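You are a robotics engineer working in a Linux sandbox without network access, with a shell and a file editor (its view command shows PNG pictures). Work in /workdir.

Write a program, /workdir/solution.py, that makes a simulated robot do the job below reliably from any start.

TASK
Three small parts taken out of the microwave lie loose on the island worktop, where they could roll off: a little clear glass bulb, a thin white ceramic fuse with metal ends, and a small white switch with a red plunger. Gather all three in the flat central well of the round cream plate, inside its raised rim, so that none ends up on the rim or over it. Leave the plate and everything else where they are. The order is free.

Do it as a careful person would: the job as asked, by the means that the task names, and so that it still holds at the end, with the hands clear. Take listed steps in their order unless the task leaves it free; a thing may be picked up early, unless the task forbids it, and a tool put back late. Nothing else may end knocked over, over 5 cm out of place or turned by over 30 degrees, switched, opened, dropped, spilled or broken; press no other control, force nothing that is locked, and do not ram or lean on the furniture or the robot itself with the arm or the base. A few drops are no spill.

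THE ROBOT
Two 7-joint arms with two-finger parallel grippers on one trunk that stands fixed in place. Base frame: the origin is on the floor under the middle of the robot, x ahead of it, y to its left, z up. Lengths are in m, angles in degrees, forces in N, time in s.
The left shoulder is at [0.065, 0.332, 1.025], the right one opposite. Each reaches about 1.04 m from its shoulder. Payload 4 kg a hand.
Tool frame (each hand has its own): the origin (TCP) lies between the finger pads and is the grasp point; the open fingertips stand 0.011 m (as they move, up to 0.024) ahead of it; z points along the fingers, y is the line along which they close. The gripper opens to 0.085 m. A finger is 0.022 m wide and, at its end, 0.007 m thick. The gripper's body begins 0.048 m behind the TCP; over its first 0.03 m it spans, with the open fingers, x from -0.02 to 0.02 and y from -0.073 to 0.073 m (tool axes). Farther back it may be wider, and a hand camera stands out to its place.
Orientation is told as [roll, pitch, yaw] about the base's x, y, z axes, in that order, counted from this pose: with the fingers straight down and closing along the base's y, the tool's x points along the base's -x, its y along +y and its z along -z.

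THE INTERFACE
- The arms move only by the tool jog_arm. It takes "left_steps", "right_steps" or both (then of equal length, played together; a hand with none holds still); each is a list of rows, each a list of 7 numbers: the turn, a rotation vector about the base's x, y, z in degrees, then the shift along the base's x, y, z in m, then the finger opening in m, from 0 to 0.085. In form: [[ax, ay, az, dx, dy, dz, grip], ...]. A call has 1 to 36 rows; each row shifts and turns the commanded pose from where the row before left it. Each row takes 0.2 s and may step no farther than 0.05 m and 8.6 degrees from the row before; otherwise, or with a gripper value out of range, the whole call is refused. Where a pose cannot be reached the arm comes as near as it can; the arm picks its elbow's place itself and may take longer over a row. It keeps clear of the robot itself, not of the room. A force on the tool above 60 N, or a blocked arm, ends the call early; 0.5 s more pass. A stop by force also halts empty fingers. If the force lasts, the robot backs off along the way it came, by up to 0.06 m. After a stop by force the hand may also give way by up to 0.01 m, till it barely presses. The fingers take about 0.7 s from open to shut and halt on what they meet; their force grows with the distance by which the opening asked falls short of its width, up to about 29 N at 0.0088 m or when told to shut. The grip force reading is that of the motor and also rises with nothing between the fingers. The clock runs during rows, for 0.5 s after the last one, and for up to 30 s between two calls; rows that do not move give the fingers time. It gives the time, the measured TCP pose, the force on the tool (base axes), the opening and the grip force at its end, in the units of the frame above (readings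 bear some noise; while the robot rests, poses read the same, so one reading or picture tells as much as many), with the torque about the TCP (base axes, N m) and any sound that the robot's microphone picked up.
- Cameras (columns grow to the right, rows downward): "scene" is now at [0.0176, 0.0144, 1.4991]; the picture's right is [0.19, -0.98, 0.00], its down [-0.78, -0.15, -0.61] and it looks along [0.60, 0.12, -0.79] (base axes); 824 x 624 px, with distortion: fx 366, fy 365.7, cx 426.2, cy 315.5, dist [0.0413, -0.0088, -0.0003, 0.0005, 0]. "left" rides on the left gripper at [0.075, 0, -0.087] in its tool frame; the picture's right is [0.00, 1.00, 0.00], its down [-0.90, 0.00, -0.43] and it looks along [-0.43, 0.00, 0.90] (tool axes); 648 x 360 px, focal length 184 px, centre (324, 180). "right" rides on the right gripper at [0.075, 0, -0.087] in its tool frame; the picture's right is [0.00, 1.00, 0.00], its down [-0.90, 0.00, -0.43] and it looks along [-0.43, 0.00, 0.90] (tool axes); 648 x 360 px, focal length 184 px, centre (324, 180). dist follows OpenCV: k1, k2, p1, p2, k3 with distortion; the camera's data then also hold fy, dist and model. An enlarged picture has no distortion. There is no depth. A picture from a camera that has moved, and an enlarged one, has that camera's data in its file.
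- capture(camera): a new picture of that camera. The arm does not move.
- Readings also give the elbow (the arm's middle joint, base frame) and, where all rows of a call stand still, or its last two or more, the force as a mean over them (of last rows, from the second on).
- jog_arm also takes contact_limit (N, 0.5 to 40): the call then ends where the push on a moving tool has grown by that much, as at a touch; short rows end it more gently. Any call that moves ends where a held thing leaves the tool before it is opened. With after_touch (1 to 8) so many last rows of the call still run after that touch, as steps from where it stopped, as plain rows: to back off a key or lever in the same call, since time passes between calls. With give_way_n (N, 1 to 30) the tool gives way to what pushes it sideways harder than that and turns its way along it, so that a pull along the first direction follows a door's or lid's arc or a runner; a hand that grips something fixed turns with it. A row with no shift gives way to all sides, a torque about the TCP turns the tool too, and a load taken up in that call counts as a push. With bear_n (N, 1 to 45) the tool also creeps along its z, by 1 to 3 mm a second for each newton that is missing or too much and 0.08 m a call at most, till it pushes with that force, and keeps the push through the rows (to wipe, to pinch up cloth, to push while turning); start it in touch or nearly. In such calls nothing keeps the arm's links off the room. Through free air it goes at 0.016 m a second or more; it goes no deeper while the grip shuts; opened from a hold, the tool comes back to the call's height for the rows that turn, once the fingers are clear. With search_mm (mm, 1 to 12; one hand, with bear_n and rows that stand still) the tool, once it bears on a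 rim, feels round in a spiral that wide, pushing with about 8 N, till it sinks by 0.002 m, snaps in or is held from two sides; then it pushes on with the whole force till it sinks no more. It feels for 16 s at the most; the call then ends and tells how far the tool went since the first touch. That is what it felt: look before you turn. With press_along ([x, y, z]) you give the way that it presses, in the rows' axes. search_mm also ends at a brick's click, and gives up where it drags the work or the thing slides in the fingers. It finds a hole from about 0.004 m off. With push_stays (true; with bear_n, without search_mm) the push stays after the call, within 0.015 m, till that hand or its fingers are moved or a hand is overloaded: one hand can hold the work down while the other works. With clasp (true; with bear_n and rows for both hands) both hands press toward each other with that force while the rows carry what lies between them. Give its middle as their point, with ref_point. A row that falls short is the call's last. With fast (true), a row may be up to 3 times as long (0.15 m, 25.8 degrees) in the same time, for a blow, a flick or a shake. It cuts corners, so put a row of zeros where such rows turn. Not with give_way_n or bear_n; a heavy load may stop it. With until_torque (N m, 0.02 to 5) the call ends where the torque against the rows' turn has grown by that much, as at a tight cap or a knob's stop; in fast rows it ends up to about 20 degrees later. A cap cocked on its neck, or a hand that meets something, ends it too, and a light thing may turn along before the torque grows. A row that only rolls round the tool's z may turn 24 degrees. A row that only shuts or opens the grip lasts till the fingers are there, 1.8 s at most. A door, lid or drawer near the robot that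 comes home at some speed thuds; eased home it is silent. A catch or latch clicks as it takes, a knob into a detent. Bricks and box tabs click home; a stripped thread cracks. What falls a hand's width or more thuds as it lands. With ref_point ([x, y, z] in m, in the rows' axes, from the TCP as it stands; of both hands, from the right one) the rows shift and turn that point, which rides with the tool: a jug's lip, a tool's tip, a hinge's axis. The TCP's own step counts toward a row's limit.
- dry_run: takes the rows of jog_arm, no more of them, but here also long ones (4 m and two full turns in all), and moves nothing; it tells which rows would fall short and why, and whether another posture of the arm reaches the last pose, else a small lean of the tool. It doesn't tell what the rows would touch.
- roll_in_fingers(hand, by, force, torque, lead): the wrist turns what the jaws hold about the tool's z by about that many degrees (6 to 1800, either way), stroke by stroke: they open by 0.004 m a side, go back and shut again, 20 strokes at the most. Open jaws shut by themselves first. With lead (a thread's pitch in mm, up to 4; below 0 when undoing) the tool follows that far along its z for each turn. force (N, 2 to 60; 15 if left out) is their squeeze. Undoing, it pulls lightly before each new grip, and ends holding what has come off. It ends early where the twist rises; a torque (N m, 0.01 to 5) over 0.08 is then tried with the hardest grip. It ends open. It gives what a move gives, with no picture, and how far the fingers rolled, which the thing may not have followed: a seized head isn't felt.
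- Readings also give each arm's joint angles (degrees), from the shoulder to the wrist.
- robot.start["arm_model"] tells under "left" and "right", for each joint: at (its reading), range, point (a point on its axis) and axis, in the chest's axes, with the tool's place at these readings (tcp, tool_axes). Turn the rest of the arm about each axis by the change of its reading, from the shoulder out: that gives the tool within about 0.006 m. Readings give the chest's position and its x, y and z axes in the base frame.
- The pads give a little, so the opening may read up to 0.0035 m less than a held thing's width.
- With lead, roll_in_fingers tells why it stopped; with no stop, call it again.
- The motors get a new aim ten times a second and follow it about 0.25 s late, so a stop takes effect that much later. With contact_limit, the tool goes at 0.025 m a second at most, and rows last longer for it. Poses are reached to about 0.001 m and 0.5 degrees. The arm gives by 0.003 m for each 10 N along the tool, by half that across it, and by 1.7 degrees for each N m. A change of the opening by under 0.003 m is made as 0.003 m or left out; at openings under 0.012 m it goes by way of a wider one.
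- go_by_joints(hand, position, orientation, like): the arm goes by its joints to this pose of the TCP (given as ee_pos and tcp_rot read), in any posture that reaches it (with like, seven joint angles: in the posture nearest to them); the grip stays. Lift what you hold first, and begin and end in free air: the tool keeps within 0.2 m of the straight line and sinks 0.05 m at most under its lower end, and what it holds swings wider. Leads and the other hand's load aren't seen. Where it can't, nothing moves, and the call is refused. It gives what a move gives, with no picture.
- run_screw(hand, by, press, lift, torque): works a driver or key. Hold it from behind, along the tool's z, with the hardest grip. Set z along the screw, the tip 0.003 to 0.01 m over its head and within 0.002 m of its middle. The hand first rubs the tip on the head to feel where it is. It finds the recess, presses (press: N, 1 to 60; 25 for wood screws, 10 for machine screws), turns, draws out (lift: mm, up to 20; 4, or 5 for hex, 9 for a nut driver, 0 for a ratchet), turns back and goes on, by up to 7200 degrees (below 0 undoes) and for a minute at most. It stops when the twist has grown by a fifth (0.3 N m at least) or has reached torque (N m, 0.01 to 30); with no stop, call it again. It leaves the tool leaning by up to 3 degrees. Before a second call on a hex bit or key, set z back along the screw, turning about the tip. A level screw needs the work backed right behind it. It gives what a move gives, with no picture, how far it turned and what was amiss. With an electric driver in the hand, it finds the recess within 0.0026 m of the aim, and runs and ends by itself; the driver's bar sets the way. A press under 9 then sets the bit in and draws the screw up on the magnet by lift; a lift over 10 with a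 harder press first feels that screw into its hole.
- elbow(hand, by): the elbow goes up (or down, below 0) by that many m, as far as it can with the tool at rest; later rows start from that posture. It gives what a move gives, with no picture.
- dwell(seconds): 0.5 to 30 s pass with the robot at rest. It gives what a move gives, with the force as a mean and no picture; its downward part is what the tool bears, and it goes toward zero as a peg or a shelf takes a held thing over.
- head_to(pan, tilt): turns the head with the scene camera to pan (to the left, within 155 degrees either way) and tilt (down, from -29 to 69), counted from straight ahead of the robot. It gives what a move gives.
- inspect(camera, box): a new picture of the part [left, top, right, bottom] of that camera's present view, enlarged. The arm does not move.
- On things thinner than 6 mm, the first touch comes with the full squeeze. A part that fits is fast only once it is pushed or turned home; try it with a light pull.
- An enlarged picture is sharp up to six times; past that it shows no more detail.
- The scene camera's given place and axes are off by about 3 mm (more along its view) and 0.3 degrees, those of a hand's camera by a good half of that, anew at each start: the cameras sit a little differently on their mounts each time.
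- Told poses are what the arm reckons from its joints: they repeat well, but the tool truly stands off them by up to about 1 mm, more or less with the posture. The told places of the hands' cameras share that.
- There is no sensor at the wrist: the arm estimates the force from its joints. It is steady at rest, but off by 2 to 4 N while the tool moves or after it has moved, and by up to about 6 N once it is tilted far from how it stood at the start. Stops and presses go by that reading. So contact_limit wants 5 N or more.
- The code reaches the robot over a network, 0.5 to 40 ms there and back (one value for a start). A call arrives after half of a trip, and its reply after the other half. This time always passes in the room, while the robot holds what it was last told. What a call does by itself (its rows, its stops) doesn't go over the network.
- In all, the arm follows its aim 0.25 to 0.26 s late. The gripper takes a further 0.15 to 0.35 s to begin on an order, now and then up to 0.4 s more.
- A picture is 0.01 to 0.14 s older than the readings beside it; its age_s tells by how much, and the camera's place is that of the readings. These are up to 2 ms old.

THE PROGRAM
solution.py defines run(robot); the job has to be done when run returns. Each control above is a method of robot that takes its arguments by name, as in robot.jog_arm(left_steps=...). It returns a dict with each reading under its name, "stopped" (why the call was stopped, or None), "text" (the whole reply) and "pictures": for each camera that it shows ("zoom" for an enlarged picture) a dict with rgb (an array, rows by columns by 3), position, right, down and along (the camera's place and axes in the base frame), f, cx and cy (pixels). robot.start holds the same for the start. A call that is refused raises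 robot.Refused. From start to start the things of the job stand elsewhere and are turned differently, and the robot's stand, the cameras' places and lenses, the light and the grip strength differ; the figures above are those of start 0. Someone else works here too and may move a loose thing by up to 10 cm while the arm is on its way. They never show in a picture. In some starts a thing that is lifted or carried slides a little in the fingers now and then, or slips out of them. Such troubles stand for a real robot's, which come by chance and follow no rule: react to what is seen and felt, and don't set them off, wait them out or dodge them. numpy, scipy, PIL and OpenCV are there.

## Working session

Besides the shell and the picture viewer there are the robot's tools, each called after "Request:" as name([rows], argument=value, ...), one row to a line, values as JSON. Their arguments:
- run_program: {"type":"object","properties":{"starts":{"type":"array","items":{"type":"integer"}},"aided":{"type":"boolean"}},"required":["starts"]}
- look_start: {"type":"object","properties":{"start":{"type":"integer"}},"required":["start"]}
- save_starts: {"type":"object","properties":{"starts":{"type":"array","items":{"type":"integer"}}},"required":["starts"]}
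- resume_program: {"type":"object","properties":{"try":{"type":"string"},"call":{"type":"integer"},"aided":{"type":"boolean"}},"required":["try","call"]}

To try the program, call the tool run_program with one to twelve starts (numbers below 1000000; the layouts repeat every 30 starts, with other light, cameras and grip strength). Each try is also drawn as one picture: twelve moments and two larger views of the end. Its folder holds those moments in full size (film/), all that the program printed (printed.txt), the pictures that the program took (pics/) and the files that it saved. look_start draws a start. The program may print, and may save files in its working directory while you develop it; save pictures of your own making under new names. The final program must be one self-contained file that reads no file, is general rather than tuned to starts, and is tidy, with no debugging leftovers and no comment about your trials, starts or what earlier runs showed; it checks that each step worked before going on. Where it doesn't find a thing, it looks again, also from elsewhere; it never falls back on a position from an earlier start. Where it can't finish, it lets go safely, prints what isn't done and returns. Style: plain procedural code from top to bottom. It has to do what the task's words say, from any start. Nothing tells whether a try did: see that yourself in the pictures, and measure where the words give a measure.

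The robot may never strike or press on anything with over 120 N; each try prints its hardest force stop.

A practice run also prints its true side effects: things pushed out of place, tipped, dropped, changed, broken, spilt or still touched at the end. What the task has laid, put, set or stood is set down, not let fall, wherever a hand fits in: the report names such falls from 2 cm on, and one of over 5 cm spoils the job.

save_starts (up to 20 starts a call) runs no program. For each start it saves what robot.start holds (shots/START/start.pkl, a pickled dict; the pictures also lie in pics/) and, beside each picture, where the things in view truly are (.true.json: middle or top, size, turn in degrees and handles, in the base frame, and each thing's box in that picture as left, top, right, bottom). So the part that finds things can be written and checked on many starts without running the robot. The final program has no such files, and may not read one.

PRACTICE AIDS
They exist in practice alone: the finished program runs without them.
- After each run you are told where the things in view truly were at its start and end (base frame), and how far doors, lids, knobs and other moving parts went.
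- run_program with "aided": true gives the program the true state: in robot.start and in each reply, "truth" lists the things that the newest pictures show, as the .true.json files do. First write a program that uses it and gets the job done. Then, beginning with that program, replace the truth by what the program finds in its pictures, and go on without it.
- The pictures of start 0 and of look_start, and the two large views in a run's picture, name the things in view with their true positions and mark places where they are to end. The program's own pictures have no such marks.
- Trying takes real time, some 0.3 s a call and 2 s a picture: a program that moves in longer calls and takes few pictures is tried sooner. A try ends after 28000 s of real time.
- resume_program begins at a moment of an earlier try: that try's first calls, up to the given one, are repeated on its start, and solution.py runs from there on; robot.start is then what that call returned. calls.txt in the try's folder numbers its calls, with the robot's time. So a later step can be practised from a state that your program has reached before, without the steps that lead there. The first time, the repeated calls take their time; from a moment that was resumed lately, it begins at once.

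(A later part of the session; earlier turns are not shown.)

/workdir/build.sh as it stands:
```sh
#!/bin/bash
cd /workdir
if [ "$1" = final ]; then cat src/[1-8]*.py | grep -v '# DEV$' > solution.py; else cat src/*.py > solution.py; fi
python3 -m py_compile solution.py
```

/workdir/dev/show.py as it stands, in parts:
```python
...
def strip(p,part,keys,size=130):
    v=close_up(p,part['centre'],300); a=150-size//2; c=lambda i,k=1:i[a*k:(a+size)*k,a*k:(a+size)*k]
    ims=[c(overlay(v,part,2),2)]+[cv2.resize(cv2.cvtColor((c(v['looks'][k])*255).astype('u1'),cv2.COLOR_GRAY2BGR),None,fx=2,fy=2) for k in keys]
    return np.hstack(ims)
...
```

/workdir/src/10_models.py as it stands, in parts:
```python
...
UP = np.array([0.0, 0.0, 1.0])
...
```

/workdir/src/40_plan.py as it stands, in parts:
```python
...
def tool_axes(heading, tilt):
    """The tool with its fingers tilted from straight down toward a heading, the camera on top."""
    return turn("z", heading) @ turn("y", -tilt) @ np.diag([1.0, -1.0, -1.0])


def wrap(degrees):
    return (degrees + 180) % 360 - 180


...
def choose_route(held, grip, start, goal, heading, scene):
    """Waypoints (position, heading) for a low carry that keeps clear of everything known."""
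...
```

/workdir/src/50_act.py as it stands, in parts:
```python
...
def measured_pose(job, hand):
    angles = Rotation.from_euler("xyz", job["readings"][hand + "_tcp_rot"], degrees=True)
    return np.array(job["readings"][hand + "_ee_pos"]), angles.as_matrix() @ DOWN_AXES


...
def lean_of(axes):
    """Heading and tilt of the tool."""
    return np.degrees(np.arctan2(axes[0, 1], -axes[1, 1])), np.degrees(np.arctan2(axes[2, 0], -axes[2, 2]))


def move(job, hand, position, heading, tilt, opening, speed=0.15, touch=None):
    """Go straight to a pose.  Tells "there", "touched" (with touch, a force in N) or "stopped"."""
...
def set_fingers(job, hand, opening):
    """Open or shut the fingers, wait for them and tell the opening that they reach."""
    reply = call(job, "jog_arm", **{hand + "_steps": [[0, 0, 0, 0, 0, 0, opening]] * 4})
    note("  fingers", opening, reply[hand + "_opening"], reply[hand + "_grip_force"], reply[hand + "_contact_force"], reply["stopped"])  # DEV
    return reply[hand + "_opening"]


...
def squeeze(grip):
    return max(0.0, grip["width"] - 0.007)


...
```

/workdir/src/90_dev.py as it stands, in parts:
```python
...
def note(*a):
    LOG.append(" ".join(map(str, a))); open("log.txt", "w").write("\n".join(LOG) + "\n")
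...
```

```bash
cd /workdir && python3 dev/sum.py 011; grep -h "last look" runs/011_*/log.txt
```

```text
start90 surveys 4 l/end/t20 l/sid/t0 l/sid/t10 END t 220.6 failures 0 left []
start91 surveys 5 l/end/t20 l/sid/t10 r/sid/t15 END t 255.3 failures 1 left []
     32 short   move left [0.7022 0.0156 0.9429] -28 20 err [-0.1  0.9  4.5] J [ 12.  50. -34.  58.  32.  59. -16.] F [-2.0,
     50 close look fuse NOT SEEN (true {: [0.556, 0.282, 0.918], 'yaw': 122.0, 'tilt': 121
start92 surveys 5 l/end/t35 r/sid/t0 r/sid/t30 END t 247.3 failures 1 left []
     10 close look switch NOT SEEN (true {: [0.784, 0.466, 0.923], 'yaw': 165.0, 'tilt': 0
start94 surveys 4 l/end/t20 l/sid/t15 r/sid/t20 END t 215.9 failures 0 left []
     70 short   move left [0.6773 0.0084 0.9424] -13 15 err [ 0.2 -0.3  4.1] J [ 29.  48.  -2.  54.   6.  64. -18.] F [-2.2,
start95 surveys 4 l/end/t30 l/sid/t20 l/sid/t30 END t 218.0 failures 0 left []
start96 surveys 4 l/end/t25 l/sid/t15 r/sid/t50 END t 214.2 failures 0 left []
     31 short   move left [0.7381 0.0182 0.9448] -26 25 err [0.4 1.4 4.4] J [ 12.  51. -31.  56.  30.  53. -14.] F [0.3, 1.0
start97 surveys 6 r/end/t45 l/end/t65 r/sid/t20 r/sid/t25 END t 309.5 failures 1 left []
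     23   move right [0.7293 0.1573 0.9758] 69 45 err [0.5 0.1 1.3]  F [-2.5, -4.7, -2.1] w 0.0292 0.0 t 65.6 stopped in row 3 (right hand): the held thing left the tool; the com
     24 slid switch [-25.8   0.   23.9] tilt 0->0
     40 close look switch NOT SEEN (true {: [0.767, 0.122, 0.923], 'yaw': -180.0, 'tilt': 0
     78 short   move left [ 0.7491 -0.0082  0.9389] -88 65 err [ 0.4 -0.4  4.2] J [ -5.  71. -32.  44. -39.  64. 100.] F [-2
start98 surveys 4 l/bes/t15 l/sid/t5 r/sid/t45 END t 213.1 failures 0 left []
start99 surveys 4 l/end/t65 r/sid/t30 r/sid/t50 END t 220.3 failures 0 left []
start100 surveys 5 l/end/t10 l/sid/t0 r/sid/t10 END t 246.5 failures 1 left []
     10 close look switch NOT SEEN (true {: [0.679, 0.421, 0.923], 'yaw': -140.0, 'tilt': 0
     40 slid switch [-1.3  0.   2.6] tilt 0->2
     120 short   move right [ 0.629  -0.0344  0.9556] 75 10 err [ 0.8 -0.1  3.6] J [  9.  50. -38.  55.  22.  75.  38.] F [0.
start101 surveys 4 l/end/t30 l/sid/t25 r/sid/t15 END t 217.8 failures 0 left []
     32 short   move left [ 0.7276 -0.0824  0.943 ] -33 30 err [-0.1 -0.6  4.7] J [ 26.  51. -14.  54.  14.  46.  -6.] F [-1
start102 surveys 5 l/end/t35 l/sid/t5 r/sid/t20 END t 261.8 failures 1 left []
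     10 close look switch NOT SEEN (true {: [0.835, 0.165, 0.923], 'yaw': 113.0, 'tilt': 0
last look 0.65 [0. 0.] 0.0
last look 0.71 [0. 1.] 0.0
last look 0.82 [0. 0.] 0.0
last look 0.70 [0. 0.] 0.0
last look 0.68 [0. 0.] 0.0
last look 0.79 [0. 0.] 0.0
last look 0.66 [1. 1.] 0.0
last look 0.71 [ 0. -1.] 0.0
last look 0.66 [0. 0.] 0.0
last look 0.78 [0. 0.] 0.0
last look 0.55 [0. 0.] 0.0
last look 0.79 [0. 0.] 0.0
last look 0.59 [0. 0.] 0.0
```

View /workdir/runs/011_start99/film.png

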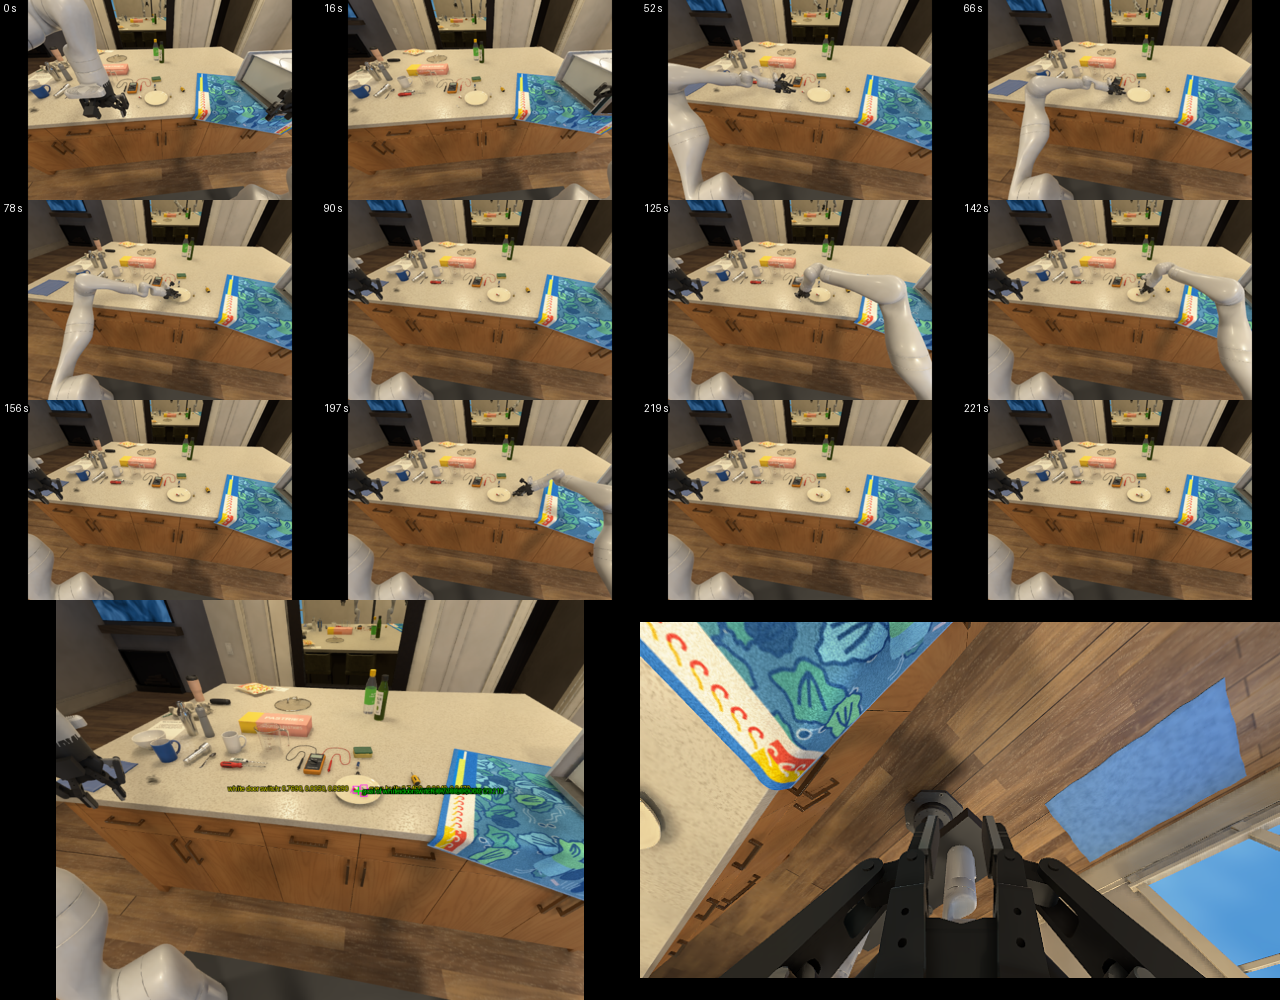

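```bash
cd /workdir && tail -6 runs/011_start99/log.txt | cut -c1-170; echo; sed -n 18,85p runs/011_start97/log.txt | sed 's/J \[[^]]*\]//' | cut -c1-210
```

```text
plate score 0.81, other 0.43
survey scene plate [0.766 0.004] ERR [-4.  4.] tilt None 
     switch [0.7664 0.0092 0.929 ] yaw 218 rest 0 score 0.66 ba0.95 br0.83 ou0.58 re0.90 wh0.64 ERR [-2.6  4.2  0. ] tilt 0 dyaw -0 
     fuse [ 0.7799 -0.0273  0.9241] yaw 38 rest 0 score 0.65 ba0.81 me0.80 ou0.41 pa0.95 wh0.89 ERR [-2.1  3.7  0.1] tilt 18 dyaw -2 
     bulb [ 0.7424 -0.0203  0.947 ] yaw 6 rest 0 score 0.76 ba0.92 br0.85 ou0.63 wi0.95 ERR [-3.6  3.7  0. ] tilt 0
END t 220.3 failures 0 left []

  move right [0.7203 0.1345 0.9664] 70 45 err [-0.2 -0.3 -0.6]  F [-4.0, -3.3, -0.5] w 0.0504 0.1 t 59.9 None []
  move right [0.7289 0.1577 0.9417] 70 45 err [ 0.4 -0.3  0.2]  F [-1.7, -3.8, -0.4] w 0.0504 0.1 t 62.4 None []
last look 0.78 [0. 0.] 0.0
  peek [('switch', [0.731, 0.164, 0.923], [-8.7, -0.7, 18.1], 160.0, 0)]
  fingers 0.028999999999999998 0.036 16.8 [-1.4, -3.9, -0.4] None
  peek [('switch', [0.732, 0.164, 0.923], [-8.4, 0.2, 18.4], 160.0, 0)]
  move right [0.7293 0.1573 0.9758] 69 45 err [0.5 0.1 1.3]  F [-2.5, -4.7, -2.1] w 0.0292 0.0 t 65.6 stopped in row 3 (right hand): the held thing left the tool; the commanded pose is now the measured one []
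  peek [('switch', [0.732, 0.163, 0.923], [-34.2, 0.2, 42.3], 160.0, 0)]
  fingers 0.045 0.0452 0.1 [-2.5, -4.7, -2.1] None
  move right [0.7298 0.1574 0.9786] 69 45 err [ 0.   0.1 -0.3]  F [-3.1, -4.5, -2.0] w 0.0452 0.1 t 68.2 None []
  move right [0.7161 0.1208 1.0173] 69 45 err [ 0.3 -0.1  0.6]  F [-2.1, -4.2, -1.2] w 0.0452 0.2 t 70.1 None []
  peek []
  move right [0.6516 0.0761 1.1294] 69 45 err [ 0.5 -0.3  0.1]  F [-2.7, -2.5, -1.6] w 0.0452 0.1 t 71.8 None []
plate score 0.79, other 0.41
survey scene plate [ 0.742 -0.021] ERR [-7.  1.] tilt None 
     switch [0.7263 0.1625 0.923 ] yaw 160 rest 0 score 0.70 ba0.97 br0.85 ou0.55 re0.87 wh0.89 ERR [-5.7 -0.5  0. ] tilt 0 dyaw 0 
     fuse [ 0.5966 -0.0243  0.9181] yaw 58 rest 0 score 0.71 ba0.97 me0.85 ou0.55 pa0.86 wh0.82 ERR [-4.4  0.7  0.1] tilt 0 dyaw 0 
     bulb [ 0.6486 -0.1958  0.941 ] yaw -14 rest 0 score 0.72 ba0.99 br0.89 ou0.51 wi0.96 ERR [-5.4  1.2  0. ] tilt 0
  move right [0.6548 0.0795 1.047 ] 70 45 err [-0.2  1.1  0.5]  F [-3.4, -4.0, 0.2] w 0.07 0.0 t 105.4 None []
grip {'cost': -0.8623, 'hand': 'right', 'width': 0.036, 'opening': 0.05, 'position': [0.7233, 0.1543, 0.9417], 'heading': 70.0, 'tilt': 45, 'kind': 'ends', 'hold': 0.7516}
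  move right [0.7112 0.1211 0.977 ] 70 45 err [-0.2  0.9  0.1]  F [-2.8, -2.6, -1.0] w 0.07 0.0 t 107.5 None []
    tip -1 [-0.65 -0.08] 0.44
    tip 1 [-2.28  0.08] 0.29
close look switch NOT SEEN (true {'name': 'white door switch', 'centre': [0.767, 0.122, 0.923], 'size': [0.036, 0.01, 0.016], 'yaw': -180.0, 'tilt': 0, 'foot_top_z': [0.915, 0.931]})
  move right [0.6235 0.0596 1.1299] 70 45 err [-0.  -0.1  0.4]  F [-0.9, -4.0, -1.4] w 0.07 0.0 t 110.6 None []
plate score 0.78, other 0.41
survey scene plate [ 0.742 -0.022] ERR [-7.  0.] tilt None 
     switch [0.784  0.0949 0.923 ] yaw 193 rest 0 score 0.71 ba0.93 br0.83 ou0.62 re0.86 wh0.76 ERR [-6.  -0.1  0. ] tilt 0 dyaw 0 
     fuse [ 0.5966 -0.0244  0.9181] yaw 58 rest 0 score 0.71 ba0.98 me0.85 ou0.54 pa0.87 wh0.83 ERR [-4.4  0.6  0.1] tilt 0 dyaw 0 
     bulb [ 0.6484 -0.1958  0.941 ] yaw -13 rest 0 score 0.72 ba0.99 br0.88 ou0.51 wi0.96 ERR [-5.6  1.2  0. ] tilt 0
  move left [0.704  0.1728 1.028 ] -77 65 err [ 0.1 -0.2 -0.2]  F [-0.2, 0.7, 2.5] w 0.0704 0.0 t 145.0 None []
grip {'cost': 2.4736, 'hand': 'left', 'width': 0.036, 'opening': 0.05, 'position': [0.781, 0.1078, 0.9369], 'heading': -77.0, 'tilt': 65, 'kind': 'ends', 'hold': 0.7761}
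  move left [0.7708 0.152  0.958 ] -77 65 err [ 0.2 -0.2 -0.1]  F [0.1, 0.2, 1.7] w 0.0704 0.1 t 147.2 None []
    tip -1 [0.54 2.64] 0.40
    tip 1 [0.   2.64] 0.38
close look switch [0.7904 0.0931 0.923 ] yaw 192 rest 0 score 0.70 ba0.86 br0.76 ou0.69 re0.93 wh0.64 ERR [ 0.4 -1.9  0. ] tilt 0 dyaw -0
grip {'cost': 2.4435, 'hand': 'left', 'width': 0.036, 'opening': 0.05, 'position': [0.7876, 0.106, 0.9369], 'heading': -77.5, 'tilt': 65, 'kind': 'ends', 'hold': 0.7761}
  move left [0.7778 0.1503 0.958 ] -78 65 err [-0.4 -0.1 -0.2]  F [-0.4, 1.6, 1.8] w 0.0704 0.0 t 149.8 None []
    tip -1 [0.46 2.7 ] 0.37
    tip 1 [0.08 2.7 ] 0.38
close look switch [0.7907 0.0896 0.9244] yaw 188 rest 1 score 0.65 ba0.85 br0.74 ou0.56 re0.92 wh0.82 ERR [ 0.7 -5.4  1.4] tilt 0 dyaw -4
grip {'cost': 1.9371, 'hand': 'left', 'width': 0.036, 'opening': 0.05, 'position': [0.7888, 0.1022, 0.937], 'heading': -81.5, 'tilt': 65, 'kind': 'ends', 'hold': 0.8455}
  move left [0.7821 0.147  0.9581] -82 65 err [ 0.2 -0.9 -0.6]  F [-0.3, 1.6, 1.8] w 0.0704 0.2 t 152.2 None []
    tip -1 [0.46 2.7 ] 0.37
    tip 1 [-0.08  2.78] 0.40
close look switch [0.7906 0.09   0.9244] yaw 190 rest 1 score 0.65 ba0.84 br0.75 ou0.55 re0.96 wh0.82 ERR [ 0.6 -5.   1.4] tilt 0 dyaw -3
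  fingers 0.049999999999999996 0.0504 0.1 [-0.4, 1.7, 1.8] None
  move left [0.7829 0.1338 0.9518] -80 65 err [ 0.  -0.6  0.3]  F [0.2, 0.9, 2.0] w 0.0504 0.2 t 156.8 None []
  move left [0.7884 0.1025 0.937 ] -80 65 err [-0.1 -0.5  0.7]  F [1.2, 0.0, 2.0] w 0.0504 0.4 t 159.1 None []
last look 0.55 [0. 0.] 0.0
  peek [('switch', [0.79, 0.095, 0.923], [-10.3, -0.5, 12.7], -167.0, 0)]
  fingers 0.028999999999999998 0.036 16.1 [1.0, 0.9, 2.1] None
  peek [('switch', [0.79, 0.095, 0.923], [-9.4, -0.3, 12.9], -167.0, 1)]
  move left [0.7884 0.1025 0.971 ] -80 65 err [ 0.  -0.8  0.6]  F [0.4, -0.8, 0.5] w 0.036 17.3 t 162.6 None []
  move left [0.7682 0.0471 0.971 ] -84 65 err [-0.3 -1.1  0.1]  F [0.3, 0.8, 0.7] w 0.036 16.8 t 164.1 None []
  move left [ 0.7481 -0.0082  0.971 ] -88 65 err [-0.1 -0.2  0.1]  F [1.5, 1.4, -0.4] w 0.036 16.5 t 165.6 None []
plate score 0.60, other 0.24
plate from hand plate [ 0.7496 -0.027 ] ERR [ 0.6 -4. ] tilt None
  peek [('switch', [0.748, -0.016, 0.958], [-8.7, 0.3, 12.4], -175.0, 1)]
  move left [ 0.7491 -0.0082  0.9711] -88 65 err [-0.3 -0.2  0.1]  F [0.2, 0.7, 0.1] w 0.036 16.2 t 166.6 None []
  move left [ 0.7491 -0.0082  0.9489] -88 65 err [ 0.3 -0.3  0.1]  F [-1.6, 0.6, 1.3] w 0.036 16.1 t 168.3 None []
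  move left [ 0.7491 -0.0082  0.9389] -88 65 err [ 0.4 -0.4  4.2]  F [-2.2, 1.6, 5.7] w 0.036 16.5 t 171.4 None []
  move left [ 0.7494 -0.0085  0.9423] -88 65 err [ 0.2 -0.1  0.9]  F [-1.4, 0.9, 3.3] w 0.036 16.2 t 172.3 None []
  peek [('switch', [0.75, -0.016, 0.929], [-9.8, -0.1, 12.7], -175.0, 0)]
  fingers 0.045 0.0448 0.0 [-1.7, 1.4, 0.0] None
  move left [ 0.7494 -0.0085  0.9438] -88 65 err [ 0.1 -0.1 -0.6]  F [-1.0, 1.3, -0.8] w 0.0448 0.0 t 174.9 None []
  move left [0.7472 0.0413 0.9669] -88 65 err [ 0.1 -0.   0.2]  F [-2.0, -0.1, -1.3] w 0.0448 0.1 t 176.8 None []
  peek [('switch', [0.75, -0.016, 0.929], [-10.4, -0.1, 68.1], -175.0, 0)]
```

```bash
cd /workdir && cat > src/95_drop.py <<'EOF'
_follow_route = follow_route
DROPPED = set()
def follow_route(job, held, grip, place, scene):
    name, hand = held["name"], grip["hand"]
    if name in DROPPED:
        return _follow_route(job, held, grip, place, scene)
    DROPPED.add(name)
    rng = np.random.default_rng(int(abs(grip["position"][0]) * 1e6))
    position, axes = measured_pose(job, hand)
    route = choose_route(held, dict(grip, heading=lean_of(axes)[0]), position, *place, scene)
    pts = [(a[0] + s * (b[0] - a[0]), a[1] + s * wrap(b[1] - a[1]), i) for i, (a, b) in enumerate(zip(route, route[1:])) for s in np.linspace(0.05, 1, 20)]
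    want = rng.choice([0.03, 0.05, 0.065, 0.08, 0.095, 0.11, 0.15])
    p, h, i = min(pts, key=lambda q: abs(np.linalg.norm((q[0] + tool_axes(q[1], grip["tilt"]) @ held["centre"])[:2] - scene["plate"]) - want))
    for point, heading in route[:i + 1]:
        move(job, hand, point, heading, grip["tilt"], squeeze(grip), 0.09)
    move(job, hand, p, h, grip["tilt"], squeeze(grip), 0.09)
    if name == "bulb":
        move(job, hand, p + 0.004 * UP, h, abs(grip["tilt"] - 22), squeeze(grip), 0.09)
    set_fingers(job, hand, grip["width"] + 0.015)
    note("DROP", name, want, np.round(p, 3))
    return False
EOF
./build.sh; for f in runs/01[01]_*/log.txt; do python3 - "$f" <<'EOF'
import sys,re
L=open(sys.argv[1]).read().split('\n'); out=[]
for i,l in enumerate(L):
    if l.startswith('  fingers') and float(l.split()[3])>3:
        z=lambda l: float(re.search(r'\[(.*?)\]',l).group(1).split()[2])
        b=[x for x in L[:i] if x.startswith('  move')][-1]; a=[x for x in L[i:] if x.startswith('  move')][0]
        out.append(round((z(a)-z(b))*1000))
print(out,end=' ')
EOF
done
```

```text
[34, 38, 34] [34, 38, 34] [34, 38, 34] [34, 38, 34] [34, 38, 34] [34, 38, 34] [34, 38, 38, 34] [44, 38, 34] [34, 38, 34] [34, 38, 38, 34] [34, 38, 34] [34, 38, 34] [34, 38, 34] [34, 38, 34] [34, 38, 34] [34, 38, 34] [34, 38, 34] [34, 38, 34] [34, 38, 34] [34, 34, 38, 34] [34, 38, 34] [34, 48, 34] 
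```

Request:
run_program(starts=[113,114,115,116,117,118,119,123], aided=true)

```text
start 113: the program ran to its end; ended at 384 s after 237 calls; force stops 0; side effects: none; picture: runs/012_start113/film.png
truly, at the start (base frame, m): oven bulb middle [0.68, -0.241, 0.941], turned 168.0 degrees; side plate top [0.743, -0.092, 0.921], turned 81.0 degrees; ceramic fuse middle [0.722, 0.2, 0.918], turned 133.0 degrees; white door switch middle [0.779, 0.285, 0.923], turned -88.0 degrees
truly, at the end (base frame, m): oven bulb middle [0.74, -0.126, 0.932], turned 61.0 degrees; side plate top [0.745, -0.098, 0.921], turned 78.0 degrees; ceramic fuse middle [0.733, -0.096, 0.924], turned 179.0 degrees; white door switch middle [0.764, -0.079, 0.939], turned 98.0 degrees
truly, parts that move: white door switch plunger slides from 0 (shut) to 10 (open) mm: -0 at the start, -0 to -0 on the way, -0 at the end; multimeter dial turns from -60 (shut) to 60 (open) degrees: -60 at the start, -60 to -60 on the way, -60 at the end; centre left drawer slides from 0 (shut) to 420 (open) mm: 0 at the start, 0 to 0 on the way, 0 at the end; outer right drawer slides from 0 (shut) to 420 (open) mm: 0 at the start, 0 to 0 on the way, 0 at the end; centre right drawer slides from 0 (shut) to 420 (open) mm: 0 at the start, 0 to 0 on the way, 0 at the end
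All three parts are in the well of the plate.

start 114: the program ran to its end; ended at 508 s after 300 calls; force stops 0; side effects: none; picture: runs/012_start114/film.png
truly, at the start (base frame, m): oven bulb middle [0.662, -0.026, 0.941], turned 116.0 degrees; side plate top [0.798, -0.041, 0.921], turned 85.0 degrees; ceramic fuse middle [0.676, 0.408, 0.918], turned 8.0 degrees; white door switch middle [0.696, 0.216, 0.923], turned -49.0 degrees; side plate middle [0.798, -0.041, 0.925], turned 85.0 degrees
truly, at the end (base frame, m): oven bulb middle [0.77, -0.071, 0.932], turned 124.0 degrees; side plate top [0.798, -0.041, 0.921], turned 85.0 degrees; ceramic fuse middle [0.773, -0.042, 0.924], turned -44.0 degrees; white door switch middle [0.817, -0.021, 0.929], turned -68.0 degrees
truly, parts that move: centre left drawer slides from 0 (shut) to 420 (open) mm: 0 at the start, 0 to 0 on the way, 0 at the end; multimeter dial turns from -60 (shut) to 60 (open) degrees: -60 at the start, -60 to -60 on the way, -60 at the end; white door switch plunger slides from 0 (shut) to 10 (open) mm: -0 at the start, -0 to -0 on the way, -0 at the end; centre right drawer slides from 0 (shut) to 420 (open) mm: 0 at the start, 0 to 0 on the way, 0 at the end; outer right drawer slides from 0 (shut) to 420 (open) mm: 0 at the start, 0 to 0 on the way, 0 at the end
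Not done, not seen in the well of the plate: bulb

start 115: the program ran to its end; ended at 396 s after 238 calls; force stops 0; side effects: none; picture: runs/012_start115/film.png
truly, at the start (base frame, m): oven bulb middle [0.97, -0.118, 0.941], turned 55.0 degrees; side plate top [0.786, -0.016, 0.921], turned -100.0 degrees; ceramic fuse middle [0.798, 0.132, 0.918], turned 141.0 degrees
truly, at the end (base frame, m): oven bulb middle [0.787, -0.046, 0.932], turned 83.0 degrees; side plate top [0.786, -0.016, 0.921], turned -100.0 degrees; ceramic fuse middle [0.757, -0.011, 0.924], turned 125.0 degrees; white door switch middle [0.8, 0.004, 0.929], turned -67.0 degrees
truly, parts that move: white door switch plunger slides from 0 (shut) to 10 (open) mm: -0 at the start, -0 to -0 on the way, -0 at the end; multimeter dial turns from -60 (shut) to 60 (open) degrees: -60 at the start, -60 to -60 on the way, -60 at the end; centre left drawer slides from 0 (shut) to 420 (open) mm: 0 at the start, 0 to 0 on the way, 0 at the end; outer right drawer slides from 0 (shut) to 420 (open) mm: 0 at the start, 0 to 0 on the way, 0 at the end; centre right drawer slides from 0 (shut) to 420 (open) mm: 0 at the start, 0 to 0 on the way, 0 at the end
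All three parts are in the well of the plate.

start 116: the program ran to its end; ended at 361 s after 227 calls; force stops 0; side effects: none; picture: runs/012_start116/film.png
truly, at the start (base frame, m): oven bulb middle [0.603, -0.09, 0.941], turned 29.0 degrees; side plate top [0.77, 0.0, 0.921], turned -90.0 degrees; ceramic fuse middle [0.694, 0.424, 0.918], turned 100.0 degrees; white door switch middle [0.9, 0.073, 0.923], turned -15.0 degrees
truly, at the end (base frame, m): oven bulb middle [0.795, -0.016, 0.932], turned -90.0 degrees; side plate top [0.77, 0.0, 0.921], turned -90.0 degrees; ceramic fuse middle [0.745, 0.013, 0.924], turned 154.0 degrees; white door switch middle [0.788, 0.021, 0.929], turned -65.0 degrees
truly, parts that move: multimeter dial turns from -60 (shut) to 60 (open) degrees: -60 at the start, -60 to -60 on the way, -60 at the end; centre left drawer slides from 0 (shut) to 420 (open) mm: 0 at the start, 0 to 0 on the way, 0 at the end; white door switch plunger slides from 0 (shut) to 10 (open) mm: -0 at the start, -0 to -0 on the way, -0 at the end; centre right drawer slides from 0 (shut) to 420 (open) mm: 0 at the start, 0 to 0 on the way, 0 at the end; outer right drawer slides from 0 (shut) to 420 (open) mm: 0 at the start, 0 to 0 on the way, 0 at the end
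All three parts are in the well of the plate.

start 117: the program ran to its end; ended at 369 s after 238 calls; force stops 0; side effects: none; picture: runs/012_start117/film.png
truly, at the start (base frame, m): oven bulb middle [0.595, -0.23, 0.941], turned -106.0 degrees; side plate top [0.671, -0.07, 0.921], turned 118.0 degrees; ceramic fuse middle [0.796, 0.313, 0.918], turned -27.0 degrees; white door switch middle [0.544, 0.151, 0.923], turned -106.0 degrees; white door switch plunger middle [0.534, 0.156, 0.926], slid to -0.0 (shut 0.0, open 0.01); side plate middle [0.671, -0.07, 0.925], turned 118.0 degrees
truly, at the end (base frame, m): oven bulb middle [0.67, -0.098, 0.947], turned -76.0 degrees; side plate top [0.671, -0.07, 0.921], turned 118.0 degrees; ceramic fuse middle [0.642, -0.059, 0.924], turned -93.0 degrees; white door switch middle [0.689, -0.056, 0.926], turned -156.0 degrees
truly, parts that move: white door switch plunger slides from 0 (shut) to 10 (open) mm: -0 at the start, -0 to -0 on the way, -0 at the end; centre left drawer slides from 0 (shut) to 420 (open) mm: 0 at the start, 0 to 0 on the way, 0 at the end; multimeter dial turns from -60 (shut) to 60 (open) degrees: -60 at the start, -60 to -60 on the way, -60 at the end; centre right drawer slides from 0 (shut) to 420 (open) mm: 0 at the start, 0 to 0 on the way, 0 at the end
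All three parts are in the well of the plate.

start 118: the program ran to its end; ended at 547 s after 333 calls; force stops 0; side effects: none; picture: runs/012_start118/film.png
truly, at the start (base frame, m): oven bulb middle [0.629, -0.194, 0.941], turned -153.0 degrees; side plate top [0.665, -0.022, 0.921], turned -84.0 degrees; ceramic fuse middle [0.61, 0.153, 0.918], turned -77.0 degrees; white door switch middle [0.657, 0.381, 0.923], turned -80.0 degrees
truly, at the end (base frame, m): oven bulb middle [0.653, -0.018, 0.932], turned -55.0 degrees; side plate top [0.658, -0.017, 0.921], turned -94.0 degrees; ceramic fuse middle [0.633, 0.007, 0.924], turned -34.0 degrees; white door switch middle [0.681, 0.041, 0.929], turned -140.0 degrees
truly, parts that move: white door switch plunger slides from 0 (shut) to 10 (open) mm: -0 at the start, -0 to -0 on the way, -0 at the end; multimeter dial turns from -60 (shut) to 60 (open) degrees: -60 at the start, -60 to -60 on the way, -60 at the end; centre left drawer slides from 0 (shut) to 420 (open) mm: 0 at the start, 0 to 0 on the way, 0 at the end; outer right drawer slides from 0 (shut) to 420 (open) mm: 0 at the start, 0 to 0 on the way, 0 at the end; centre right drawer slides from 0 (shut) to 420 (open) mm: 0 at the start, 0 to 0 on the way, 0 at the end
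Not done, not seen in the well of the plate: switch

start 119: the program ran to its end; ended at 254 s after 158 calls; force stops 0; side effects: none; picture: runs/012_start119/film.png
truly, at the start (base frame, m): oven bulb middle [0.6, -0.137, 0.941], turned -166.0 degrees; side plate top [0.711, 0.033, 0.921], turned -73.0 degrees; ceramic fuse middle [0.725, 0.209, 0.918], turned -13.0 degrees; white door switch middle [0.711, 0.424, 0.923], turned 165.0 degrees; beach towel middle [0.743, -0.798, 0.878], its own corners [[0.558, -0.213, 0.871], [0.559, -1.14, 0.552], [0.898, -1.306, 0.836], [1.215, -0.453, 0.918]], 70% lying open
truly, at the end (base frame, m): oven bulb middle [0.692, 0.024, 0.932], turned -65.0 degrees; side plate top [0.711, 0.033, 0.921], turned -73.0 degrees; ceramic fuse middle [0.679, 0.046, 0.924], turned -66.0 degrees; white door switch middle [0.729, 0.052, 0.926], turned 30.0 degrees
truly, parts that move: white door switch plunger slides from 0 (shut) to 10 (open) mm: -0 at the start, -0 to -0 on the way, -0 at the end; multimeter dial turns from -60 (shut) to 60 (open) degrees: -60 at the start, -60 to -60 on the way, -60 at the end; centre left drawer slides from 0 (shut) to 420 (open) mm: 0 at the start, 0 to 0 on the way, 0 at the end; outer right drawer slides from 0 (shut) to 420 (open) mm: 0 at the start, 0 to 0 on the way, 0 at the end; centre right drawer slides from 0 (shut) to 420 (open) mm: 0 at the start, 0 to 0 on the way, 0 at the end
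All three parts are in the well of the plate.

start 123: the program ran to its end; ended at 509 s after 307 calls; force stops 0; side effects: none; picture: runs/012_start123/film.png
truly, at the start (base frame, m): oven bulb middle [0.912, -0.058, 0.941], turned -143.0 degrees; side plate top [0.618, -0.017, 0.921], turned -89.0 degrees; ceramic fuse middle [0.553, 0.252, 0.918], turned -151.0 degrees; white door switch middle [0.58, 0.207, 0.923], turned -147.0 degrees; side plate middle [0.618, -0.017, 0.925], turned -89.0 degrees; white door switch plunger middle [0.576, 0.217, 0.926], slid to -0.0 (shut 0.0, open 0.01)
truly, at the end (base frame, m): oven bulb middle [0.601, -0.051, 0.932], turned -127.0 degrees; side plate top [0.618, -0.017, 0.921], turned -89.0 degrees; ceramic fuse middle [0.594, -0.009, 0.924], turned 163.0 degrees; white door switch middle [0.63, -0.006, 0.929], turned -122.0 degrees
truly, parts that move: white door switch plunger slides from 0 (shut) to 10 (open) mm: -0 at the start, -0 to -0 on the way, -0 at the end; centre left drawer slides from 0 (shut) to 420 (open) mm: 0 at the start, 0 to 0 on the way, 0 at the end; multimeter dial turns from -60 (shut) to 60 (open) degrees: -60 at the start, -60 to -60 on the way, -60 at the end; centre right drawer slides from 0 (shut) to 420 (open) mm: 0 at the start, 0 to 0 on the way, 0 at the end; outer right drawer slides from 0 (shut) to 420 (open) mm: 0 at the start, 0 to 0 on the way, 0 at the end
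All three parts are in the well of the plate.
```

```bash
cd /workdir && cat > dev/brief.py <<'EOF'
import sys,re
for l in open(sys.argv[1]).read().split('\n'):
    l=re.sub(r" ba0\.\d\d.*?(?= ERR|$)","",l); l=re.sub(r"'name.*?'centre'|'size.*?\], |, 'foot.*","",l)
    if l.startswith('grip'):
        g=eval(l[5:].replace('inf','1e9')); last='  grip %s %s c%.1f h%.0f t%d hold %.2f'%(g['hand'],g['kind'],g['cost'],g['heading'],g['tilt'],g['hold'])
    elif l.startswith('close look'): print(last,'|',l[11:110])
    elif l.startswith('     ') and not l.strip().startswith('tip'):
        if len(sys.argv)<3 or l.split()[0] in sys.argv[2]: print(l[3:120])
    elif l.startswith(('DROP','END','last','survey','plate from')): print(l[:60])
    elif l.startswith('  fingers') and float(l.split()[3])>3 : print(l[:40])
    elif 'stopped' in l: print(re.sub(r'J \[.*?\]','',l)[:140])
EOF
python3 dev/brief.py runs/012_start118/log.txt | cut -c1-140
```

```text
survey scene plate [ 0.668 -0.025] ERR [ 3. -3.] tilt None 
  switch [0.6609 0.378  0.923 ] yaw 278 rest 0 score 0.71 ERR [ 3.9 -3.   0. ] tilt 0 dyaw -2 
  fuse [0.6137 0.1499 0.9181] yaw 100 rest 0 score 0.67 ERR [ 3.7 -3.1  0.1] tilt 0 dyaw -3 
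  bulb [ 0.6319 -0.1973  0.941 ] yaw -8 rest 0 score 0.75 ERR [ 2.9 -3.3  0. ] tilt 0
  grip left ends c-1.3 h8 t20 hold 0.79 | switch NOT SEEN (true {: [0.587, 0.344, 0.923], 'yaw': -105.0, 'tilt': 0
survey scene plate [ 0.668 -0.025] ERR [ 3. -3.] tilt None 
  switch [0.5907 0.341  0.923 ] yaw 254 rest 0 score 0.71 ERR [ 3.7 -3.   0. ] tilt 0 dyaw -1 
  fuse [0.6138 0.1499 0.9181] yaw 100 rest 0 score 0.67 ERR [ 3.8 -3.1  0.1] tilt 0 dyaw -2 
  bulb [ 0.632  -0.1974  0.941 ] yaw -8 rest 0 score 0.75 ERR [ 3.  -3.4  0. ] tilt 0
  grip left ends c-1.3 h-16 t20 hold 0.79 | switch [0.5844 0.3455 0.923 ] yaw 256 rest 0 score 0.69 ERR [-2.6  1.5  0. ] tilt 0 dyaw 0
  grip left ends c-1.3 h-14 t20 hold 0.79 | switch [0.5847 0.3454 0.923 ] yaw 256 rest 0 score 0.73 ERR [-2.3  1.4  0. ] tilt 0 dyaw 0
last look 0.59 [-1.  0.] 0.0
  fingers 0.028999999999999998 0.036 20.
DROP switch 0.095 [0.657 0.073 0.977]
survey scene plate [ 0.668 -0.025] ERR [ 3. -3.] tilt None 
  switch [0.6838 0.0368 0.9278] yaw 237 rest 2 score 0.57 ERR [ 4.8 -2.2 -1.2] tilt 95 dyaw 7 
  fuse [0.6138 0.1499 0.9181] yaw 100 rest 0 score 0.67 ERR [ 3.8 -3.1  0.1] tilt 0 dyaw -2 
  bulb [ 0.632  -0.1974  0.941 ] yaw -8 rest 0 score 0.75 ERR [ 3.  -3.4  0. ] tilt 0
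  grip left ends c2.6 h-34 t15 hold 0.84 | switch [0.6798 0.0382 0.928 ] yaw 230 rest 2 score 0.72 ERR [ 0.8 -0.8 -1. ] tilt 95 dyaw 0
  grip left ends c2.7 h-41 t20 hold 0.81 | switch [0.6796 0.0375 0.9275] yaw 230 rest 2 score 0.76 ERR [ 0.6 -1.5 -1.5] tilt 95 dyaw 0
  grip left ends c2.8 h-41 t30 hold 0.75 | switch [0.6798 0.0375 0.9278] yaw 231 rest 2 score 0.70 ERR [ 0.8 -1.5 -1.2] tilt 95 dyaw 1
survey scene plate [ 0.666 -0.023] ERR [ 4. -3.] tilt None 
  switch [0.6851 0.0377 0.9277] yaw 233 rest 2 score 0.57 ERR [ 5.1 -2.3 -1.3] tilt 95 dyaw 6 
  fuse [0.6138 0.1499 0.9181] yaw 100 rest 0 score 0.67 ERR [ 3.8 -3.1  0.1] tilt 0 dyaw -2 
  bulb [ 0.632  -0.1974  0.941 ] yaw -8 rest 0 score 0.74 ERR [ 3.  -3.4  0. ] tilt 0
  grip left sides c-0.3 h-80 t10 hold 0.32 | fuse [0.6092 0.1503 0.9181] yaw 103 rest 0 score 0.76 ERR [-0.8 -2.7  0.1] tilt 0 dyaw 0
  grip left sides c-0.3 h-77 t10 hold 0.32 | fuse [0.6097 0.1502 0.9181] yaw 102 rest 0 score 0.77 ERR [-0.3 -2.8  0.1] tilt 0 dyaw -0
  move left [0.6098 0.1498 0.9374] -78 10 err [-0.9  0.4  2.7]  F [2.0, 0.0, 0.9] w 0.0199 0.1 t 196.7 stopped in row 9 (left hand): the for
  fingers 0.0 0.0063 28.6 [2.3, -0.3, 0.
DROP fuse 0.065 [0.629 0.033 0.975]
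survey scene plate [ 0.666 -0.023] ERR [ 4. -3.] tilt None 
  switch [0.6851 0.0377 0.9277] yaw 233 rest 2 score 0.58 ERR [ 5.1 -2.3 -1.3] tilt 95 dyaw 6 
  fuse [0.6346 0.0241 0.9241] yaw 150 rest 0 score 0.64 ERR [ 4.6 -2.9 -1.9] tilt 62 dyaw 2 
  bulb [ 0.632  -0.1974  0.941 ] yaw -8 rest 0 score 0.75 ERR [ 3.  -3.4  0. ] tilt 0
  grip left sides c3.2 h-30 t10 hold 0.32 | fuse [0.631  0.0269 0.9249] yaw 148 rest 0 score 0.77 ERR [ 1.  -0.1 -1.1] tilt 62 dyaw 0
  grip left sides c2.9 h-33 t10 hold 0.88 | fuse [0.6311 0.0265 0.9241] yaw 147 rest 0 score 0.80 ERR [ 1.1 -0.5 -1.9] tilt 62 dyaw -1
  grip left sides c3.4 h-33 t10 hold 0.32 | fuse [0.631  0.0264 0.9241] yaw 148 rest 0 score 0.80 ERR [ 1.  -0.6 -1.9] tilt 62 dyaw -0
  fingers 0.0 0.0059 28.7 [-0.2, -0.1, 3
plate from hand plate [ 0.6654 -0.0216] ERR [ 3.4 -1.6] tilt
  move left [ 0.6416 -0.0121  0.9447] -30 10 err [ 0.2 -1.2  1.6]  F [1.1, -0.1, 2.2] w 0.0059 29.3 t 264.7 stopped in row 12 (left hand): t
survey scene plate [ 0.666 -0.023] ERR [ 4. -3.] tilt None 
  switch [0.6851 0.0375 0.9277] yaw 234 rest 2 score 0.58 ERR [ 5.1 -2.5 -1.3] tilt 95 dyaw 8 
  fuse [ 0.6435 -0.0142  0.9241] yaw 150 rest 0 score 0.75 ERR [ 3.5 -3.2  0.1] tilt 54 dyaw 0 
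  bulb [ 0.632  -0.1974  0.941 ] yaw -8 rest 0 score 0.75 ERR [ 3.  -3.4  0. ] tilt 0
  grip right sides c-1.9 h15 t10 hold 1.00 | bulb [ 0.6308 -0.1938  0.941 ] yaw 4 rest 0 score 0.65 ERR [1.8 0.2 0. ] tilt 0
  grip right sides c-1.9 h15 t10 hold 1.00 | bulb [ 0.6306 -0.1936  0.941 ] yaw 4 rest 0 score 0.63 ERR [1.6 0.4 0. ] tilt 0
  fingers 0.015 0.0217 17.7 [-0.3, 2.2, 
DROP bulb 0.11 [ 0.644 -0.129  0.987]
survey scene plate [ 0.666 -0.023] ERR [ 4. -3.] tilt None 
  switch [0.6851 0.0374 0.9277] yaw 233 rest 2 score 0.58 ERR [ 5.1 -2.6 -1.3] tilt 95 dyaw 7 
  fuse [ 0.6435 -0.0142  0.9241] yaw 150 rest 0 score 0.75 ERR [ 3.5 -3.2  0.1] tilt 54 dyaw 0 
  bulb [ 0.6408 -0.1682  0.9266] yaw 256 rest 1 score 0.68 ERR [ 2.8 -3.2  0.6] tilt 91
  grip right sides c-1.4 h76 t10 hold 0.86 | bulb [ 0.6379 -0.1635  0.9266] yaw 262 rest 1 score 0.70 ERR [-0.1  1.5  0.6] tilt 91
  grip right sides c-1.4 h82 t10 hold 0.86 | bulb [ 0.6378 -0.1634  0.9266] yaw 262 rest 1 score 0.70 ERR [-0.2  1.6  0.6] tilt 91
  fingers 0.015 0.0217 17.9 [0.5, 0.3, 1
plate from hand plate [ 0.667  -0.0191] ERR [5.  0.9] tilt N
  move right [ 0.6746 -0.049   0.9474] 43 10 err [1.1 0.2 3.7]  F [-0.1, -0.1, 1.8] w 0.0217 17.7 t 377.1 stopped in row 13 (right hand): th
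survey scene plate [ 0.666 -0.023] ERR [ 4. -3.] tilt None 
  switch [0.6851 0.0374 0.9277] yaw 233 rest 2 score 0.59 ERR [ 5.1 -2.6 -1.3] tilt 95 dyaw 7 
  fuse [ 0.6435 -0.0142  0.9241] yaw 150 rest 0 score 0.75 ERR [ 3.5 -3.2  0.1] tilt 54 dyaw 0 
  bulb [ 0.6831 -0.047   0.9326] yaw 213 rest 1 score 0.68 ERR [ 3.1 -2.   0.6] tilt 91
  grip left ends c3.1 h-38 t10 hold 0.89 | switch [0.6814 0.0389 0.9278] yaw 227 rest 2 score 0.67 ERR [ 1.4 -1.1 -1.2] tilt 95 dyaw 1
  grip left ends c3.4 h-44 t15 hold 0.85 | switch [0.6811 0.0384 0.9275] yaw 226 rest 2 score 0.73 ERR [ 1.1 -1.6 -1.5] tilt 95 dyaw 0
survey scene plate [ 0.665 -0.023] ERR [ 3. -3.] tilt None 
  switch [0.685  0.0375 0.9278] yaw 232 rest 2 score 0.59 ERR [ 5.  -2.5 -1.2] tilt 94 dyaw 6 
  fuse [ 0.6388 -0.0015  0.9241] yaw 153 rest 0 score 0.71 ERR [ 3.8 -3.5  0.1] tilt 54 dyaw 1 
  bulb [ 0.6574 -0.0196  0.9326] yaw 216 rest 1 score 0.68 ERR [ 3.4 -1.6  0.6] tilt 91
  grip right sides c3.0 h53 t20 hold 0.73 | switch [0.6809 0.0421 0.9289] yaw 228 rest 2 score 0.66 ERR [ 0.9  2.1 -0.1] tilt 94 dyaw 2
  grip right sides c2.8 h49 t20 hold 0.73 | switch [0.6808 0.0409 0.9274] yaw 226 rest 2 score 0.65 ERR [ 0.8  0.9 -1.6] tilt 94 dyaw 0
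  grip right sides c3.0 h47 t40 hold 0.68 | switch [0.6817 0.0416 0.9281] yaw 227 rest 2 score 0.66 ERR [ 1.7  1.6 -0.9] tilt 94 dyaw 1
  grip right sides c3.0 h48 t20 hold 0.72 | switch [0.6813 0.0421 0.9279] yaw 228 rest 2 score 0.66 ERR [ 1.3  2.1 -1.1] tilt 94 dyaw 2
survey scene plate [ 0.665 -0.023] ERR [ 3. -3.] tilt None 
  switch [0.6843 0.0376 0.9277] yaw 231 rest 2 score 0.61 ERR [ 4.3 -2.4 -1.3] tilt 90 dyaw 6 
  fuse [ 0.64   -0.0016  0.9241] yaw 152 rest 0 score 0.69 ERR [ 5.  -3.6  0.1] tilt 54 dyaw 1 
  bulb [ 0.6574 -0.0188  0.9326] yaw 214 rest 1 score 0.69 ERR [ 3.4 -1.8  0.6] tilt 91
  grip left ends c3.1 h-40 t65 hold 0.77 | switch [0.6813 0.0381 0.9276] yaw 226 rest 2 score 0.66 ERR [ 1.3 -1.9 -1.4] tilt 90 dyaw 0
  grip left ends c3.4 h-46 t65 hold 0.78 | switch [0.6811 0.0383 0.9278] yaw 226 rest 2 score 0.64 ERR [ 1.1 -1.7 -1.2] tilt 90 dyaw 2
  grip left ends c3.5 h-45 t45 hold 0.73 | switch [0.6807 0.0391 0.928 ] yaw 227 rest 2 score 0.69 ERR [ 0.7 -0.9 -1. ] tilt 90 dyaw 2
survey scene plate [ 0.661 -0.02 ] ERR [ 3. -3.] tilt None 
  switch [0.6863 0.0384 0.9278] yaw 224 rest 2 score 0.61 ERR [ 5.3 -2.6 -1.2] tilt 90 dyaw 4 
  fuse [0.6369 0.0043 0.9241] yaw 146 rest 0 score 0.71 ERR [ 3.9 -2.7  0.1] tilt 54 dyaw 0 
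  bulb [ 0.6571 -0.0194  0.9326] yaw 208 rest 1 score 0.67 ERR [ 4.1 -1.4  0.6] tilt 91
END t 547.0 failures 5 left ['switch']
```

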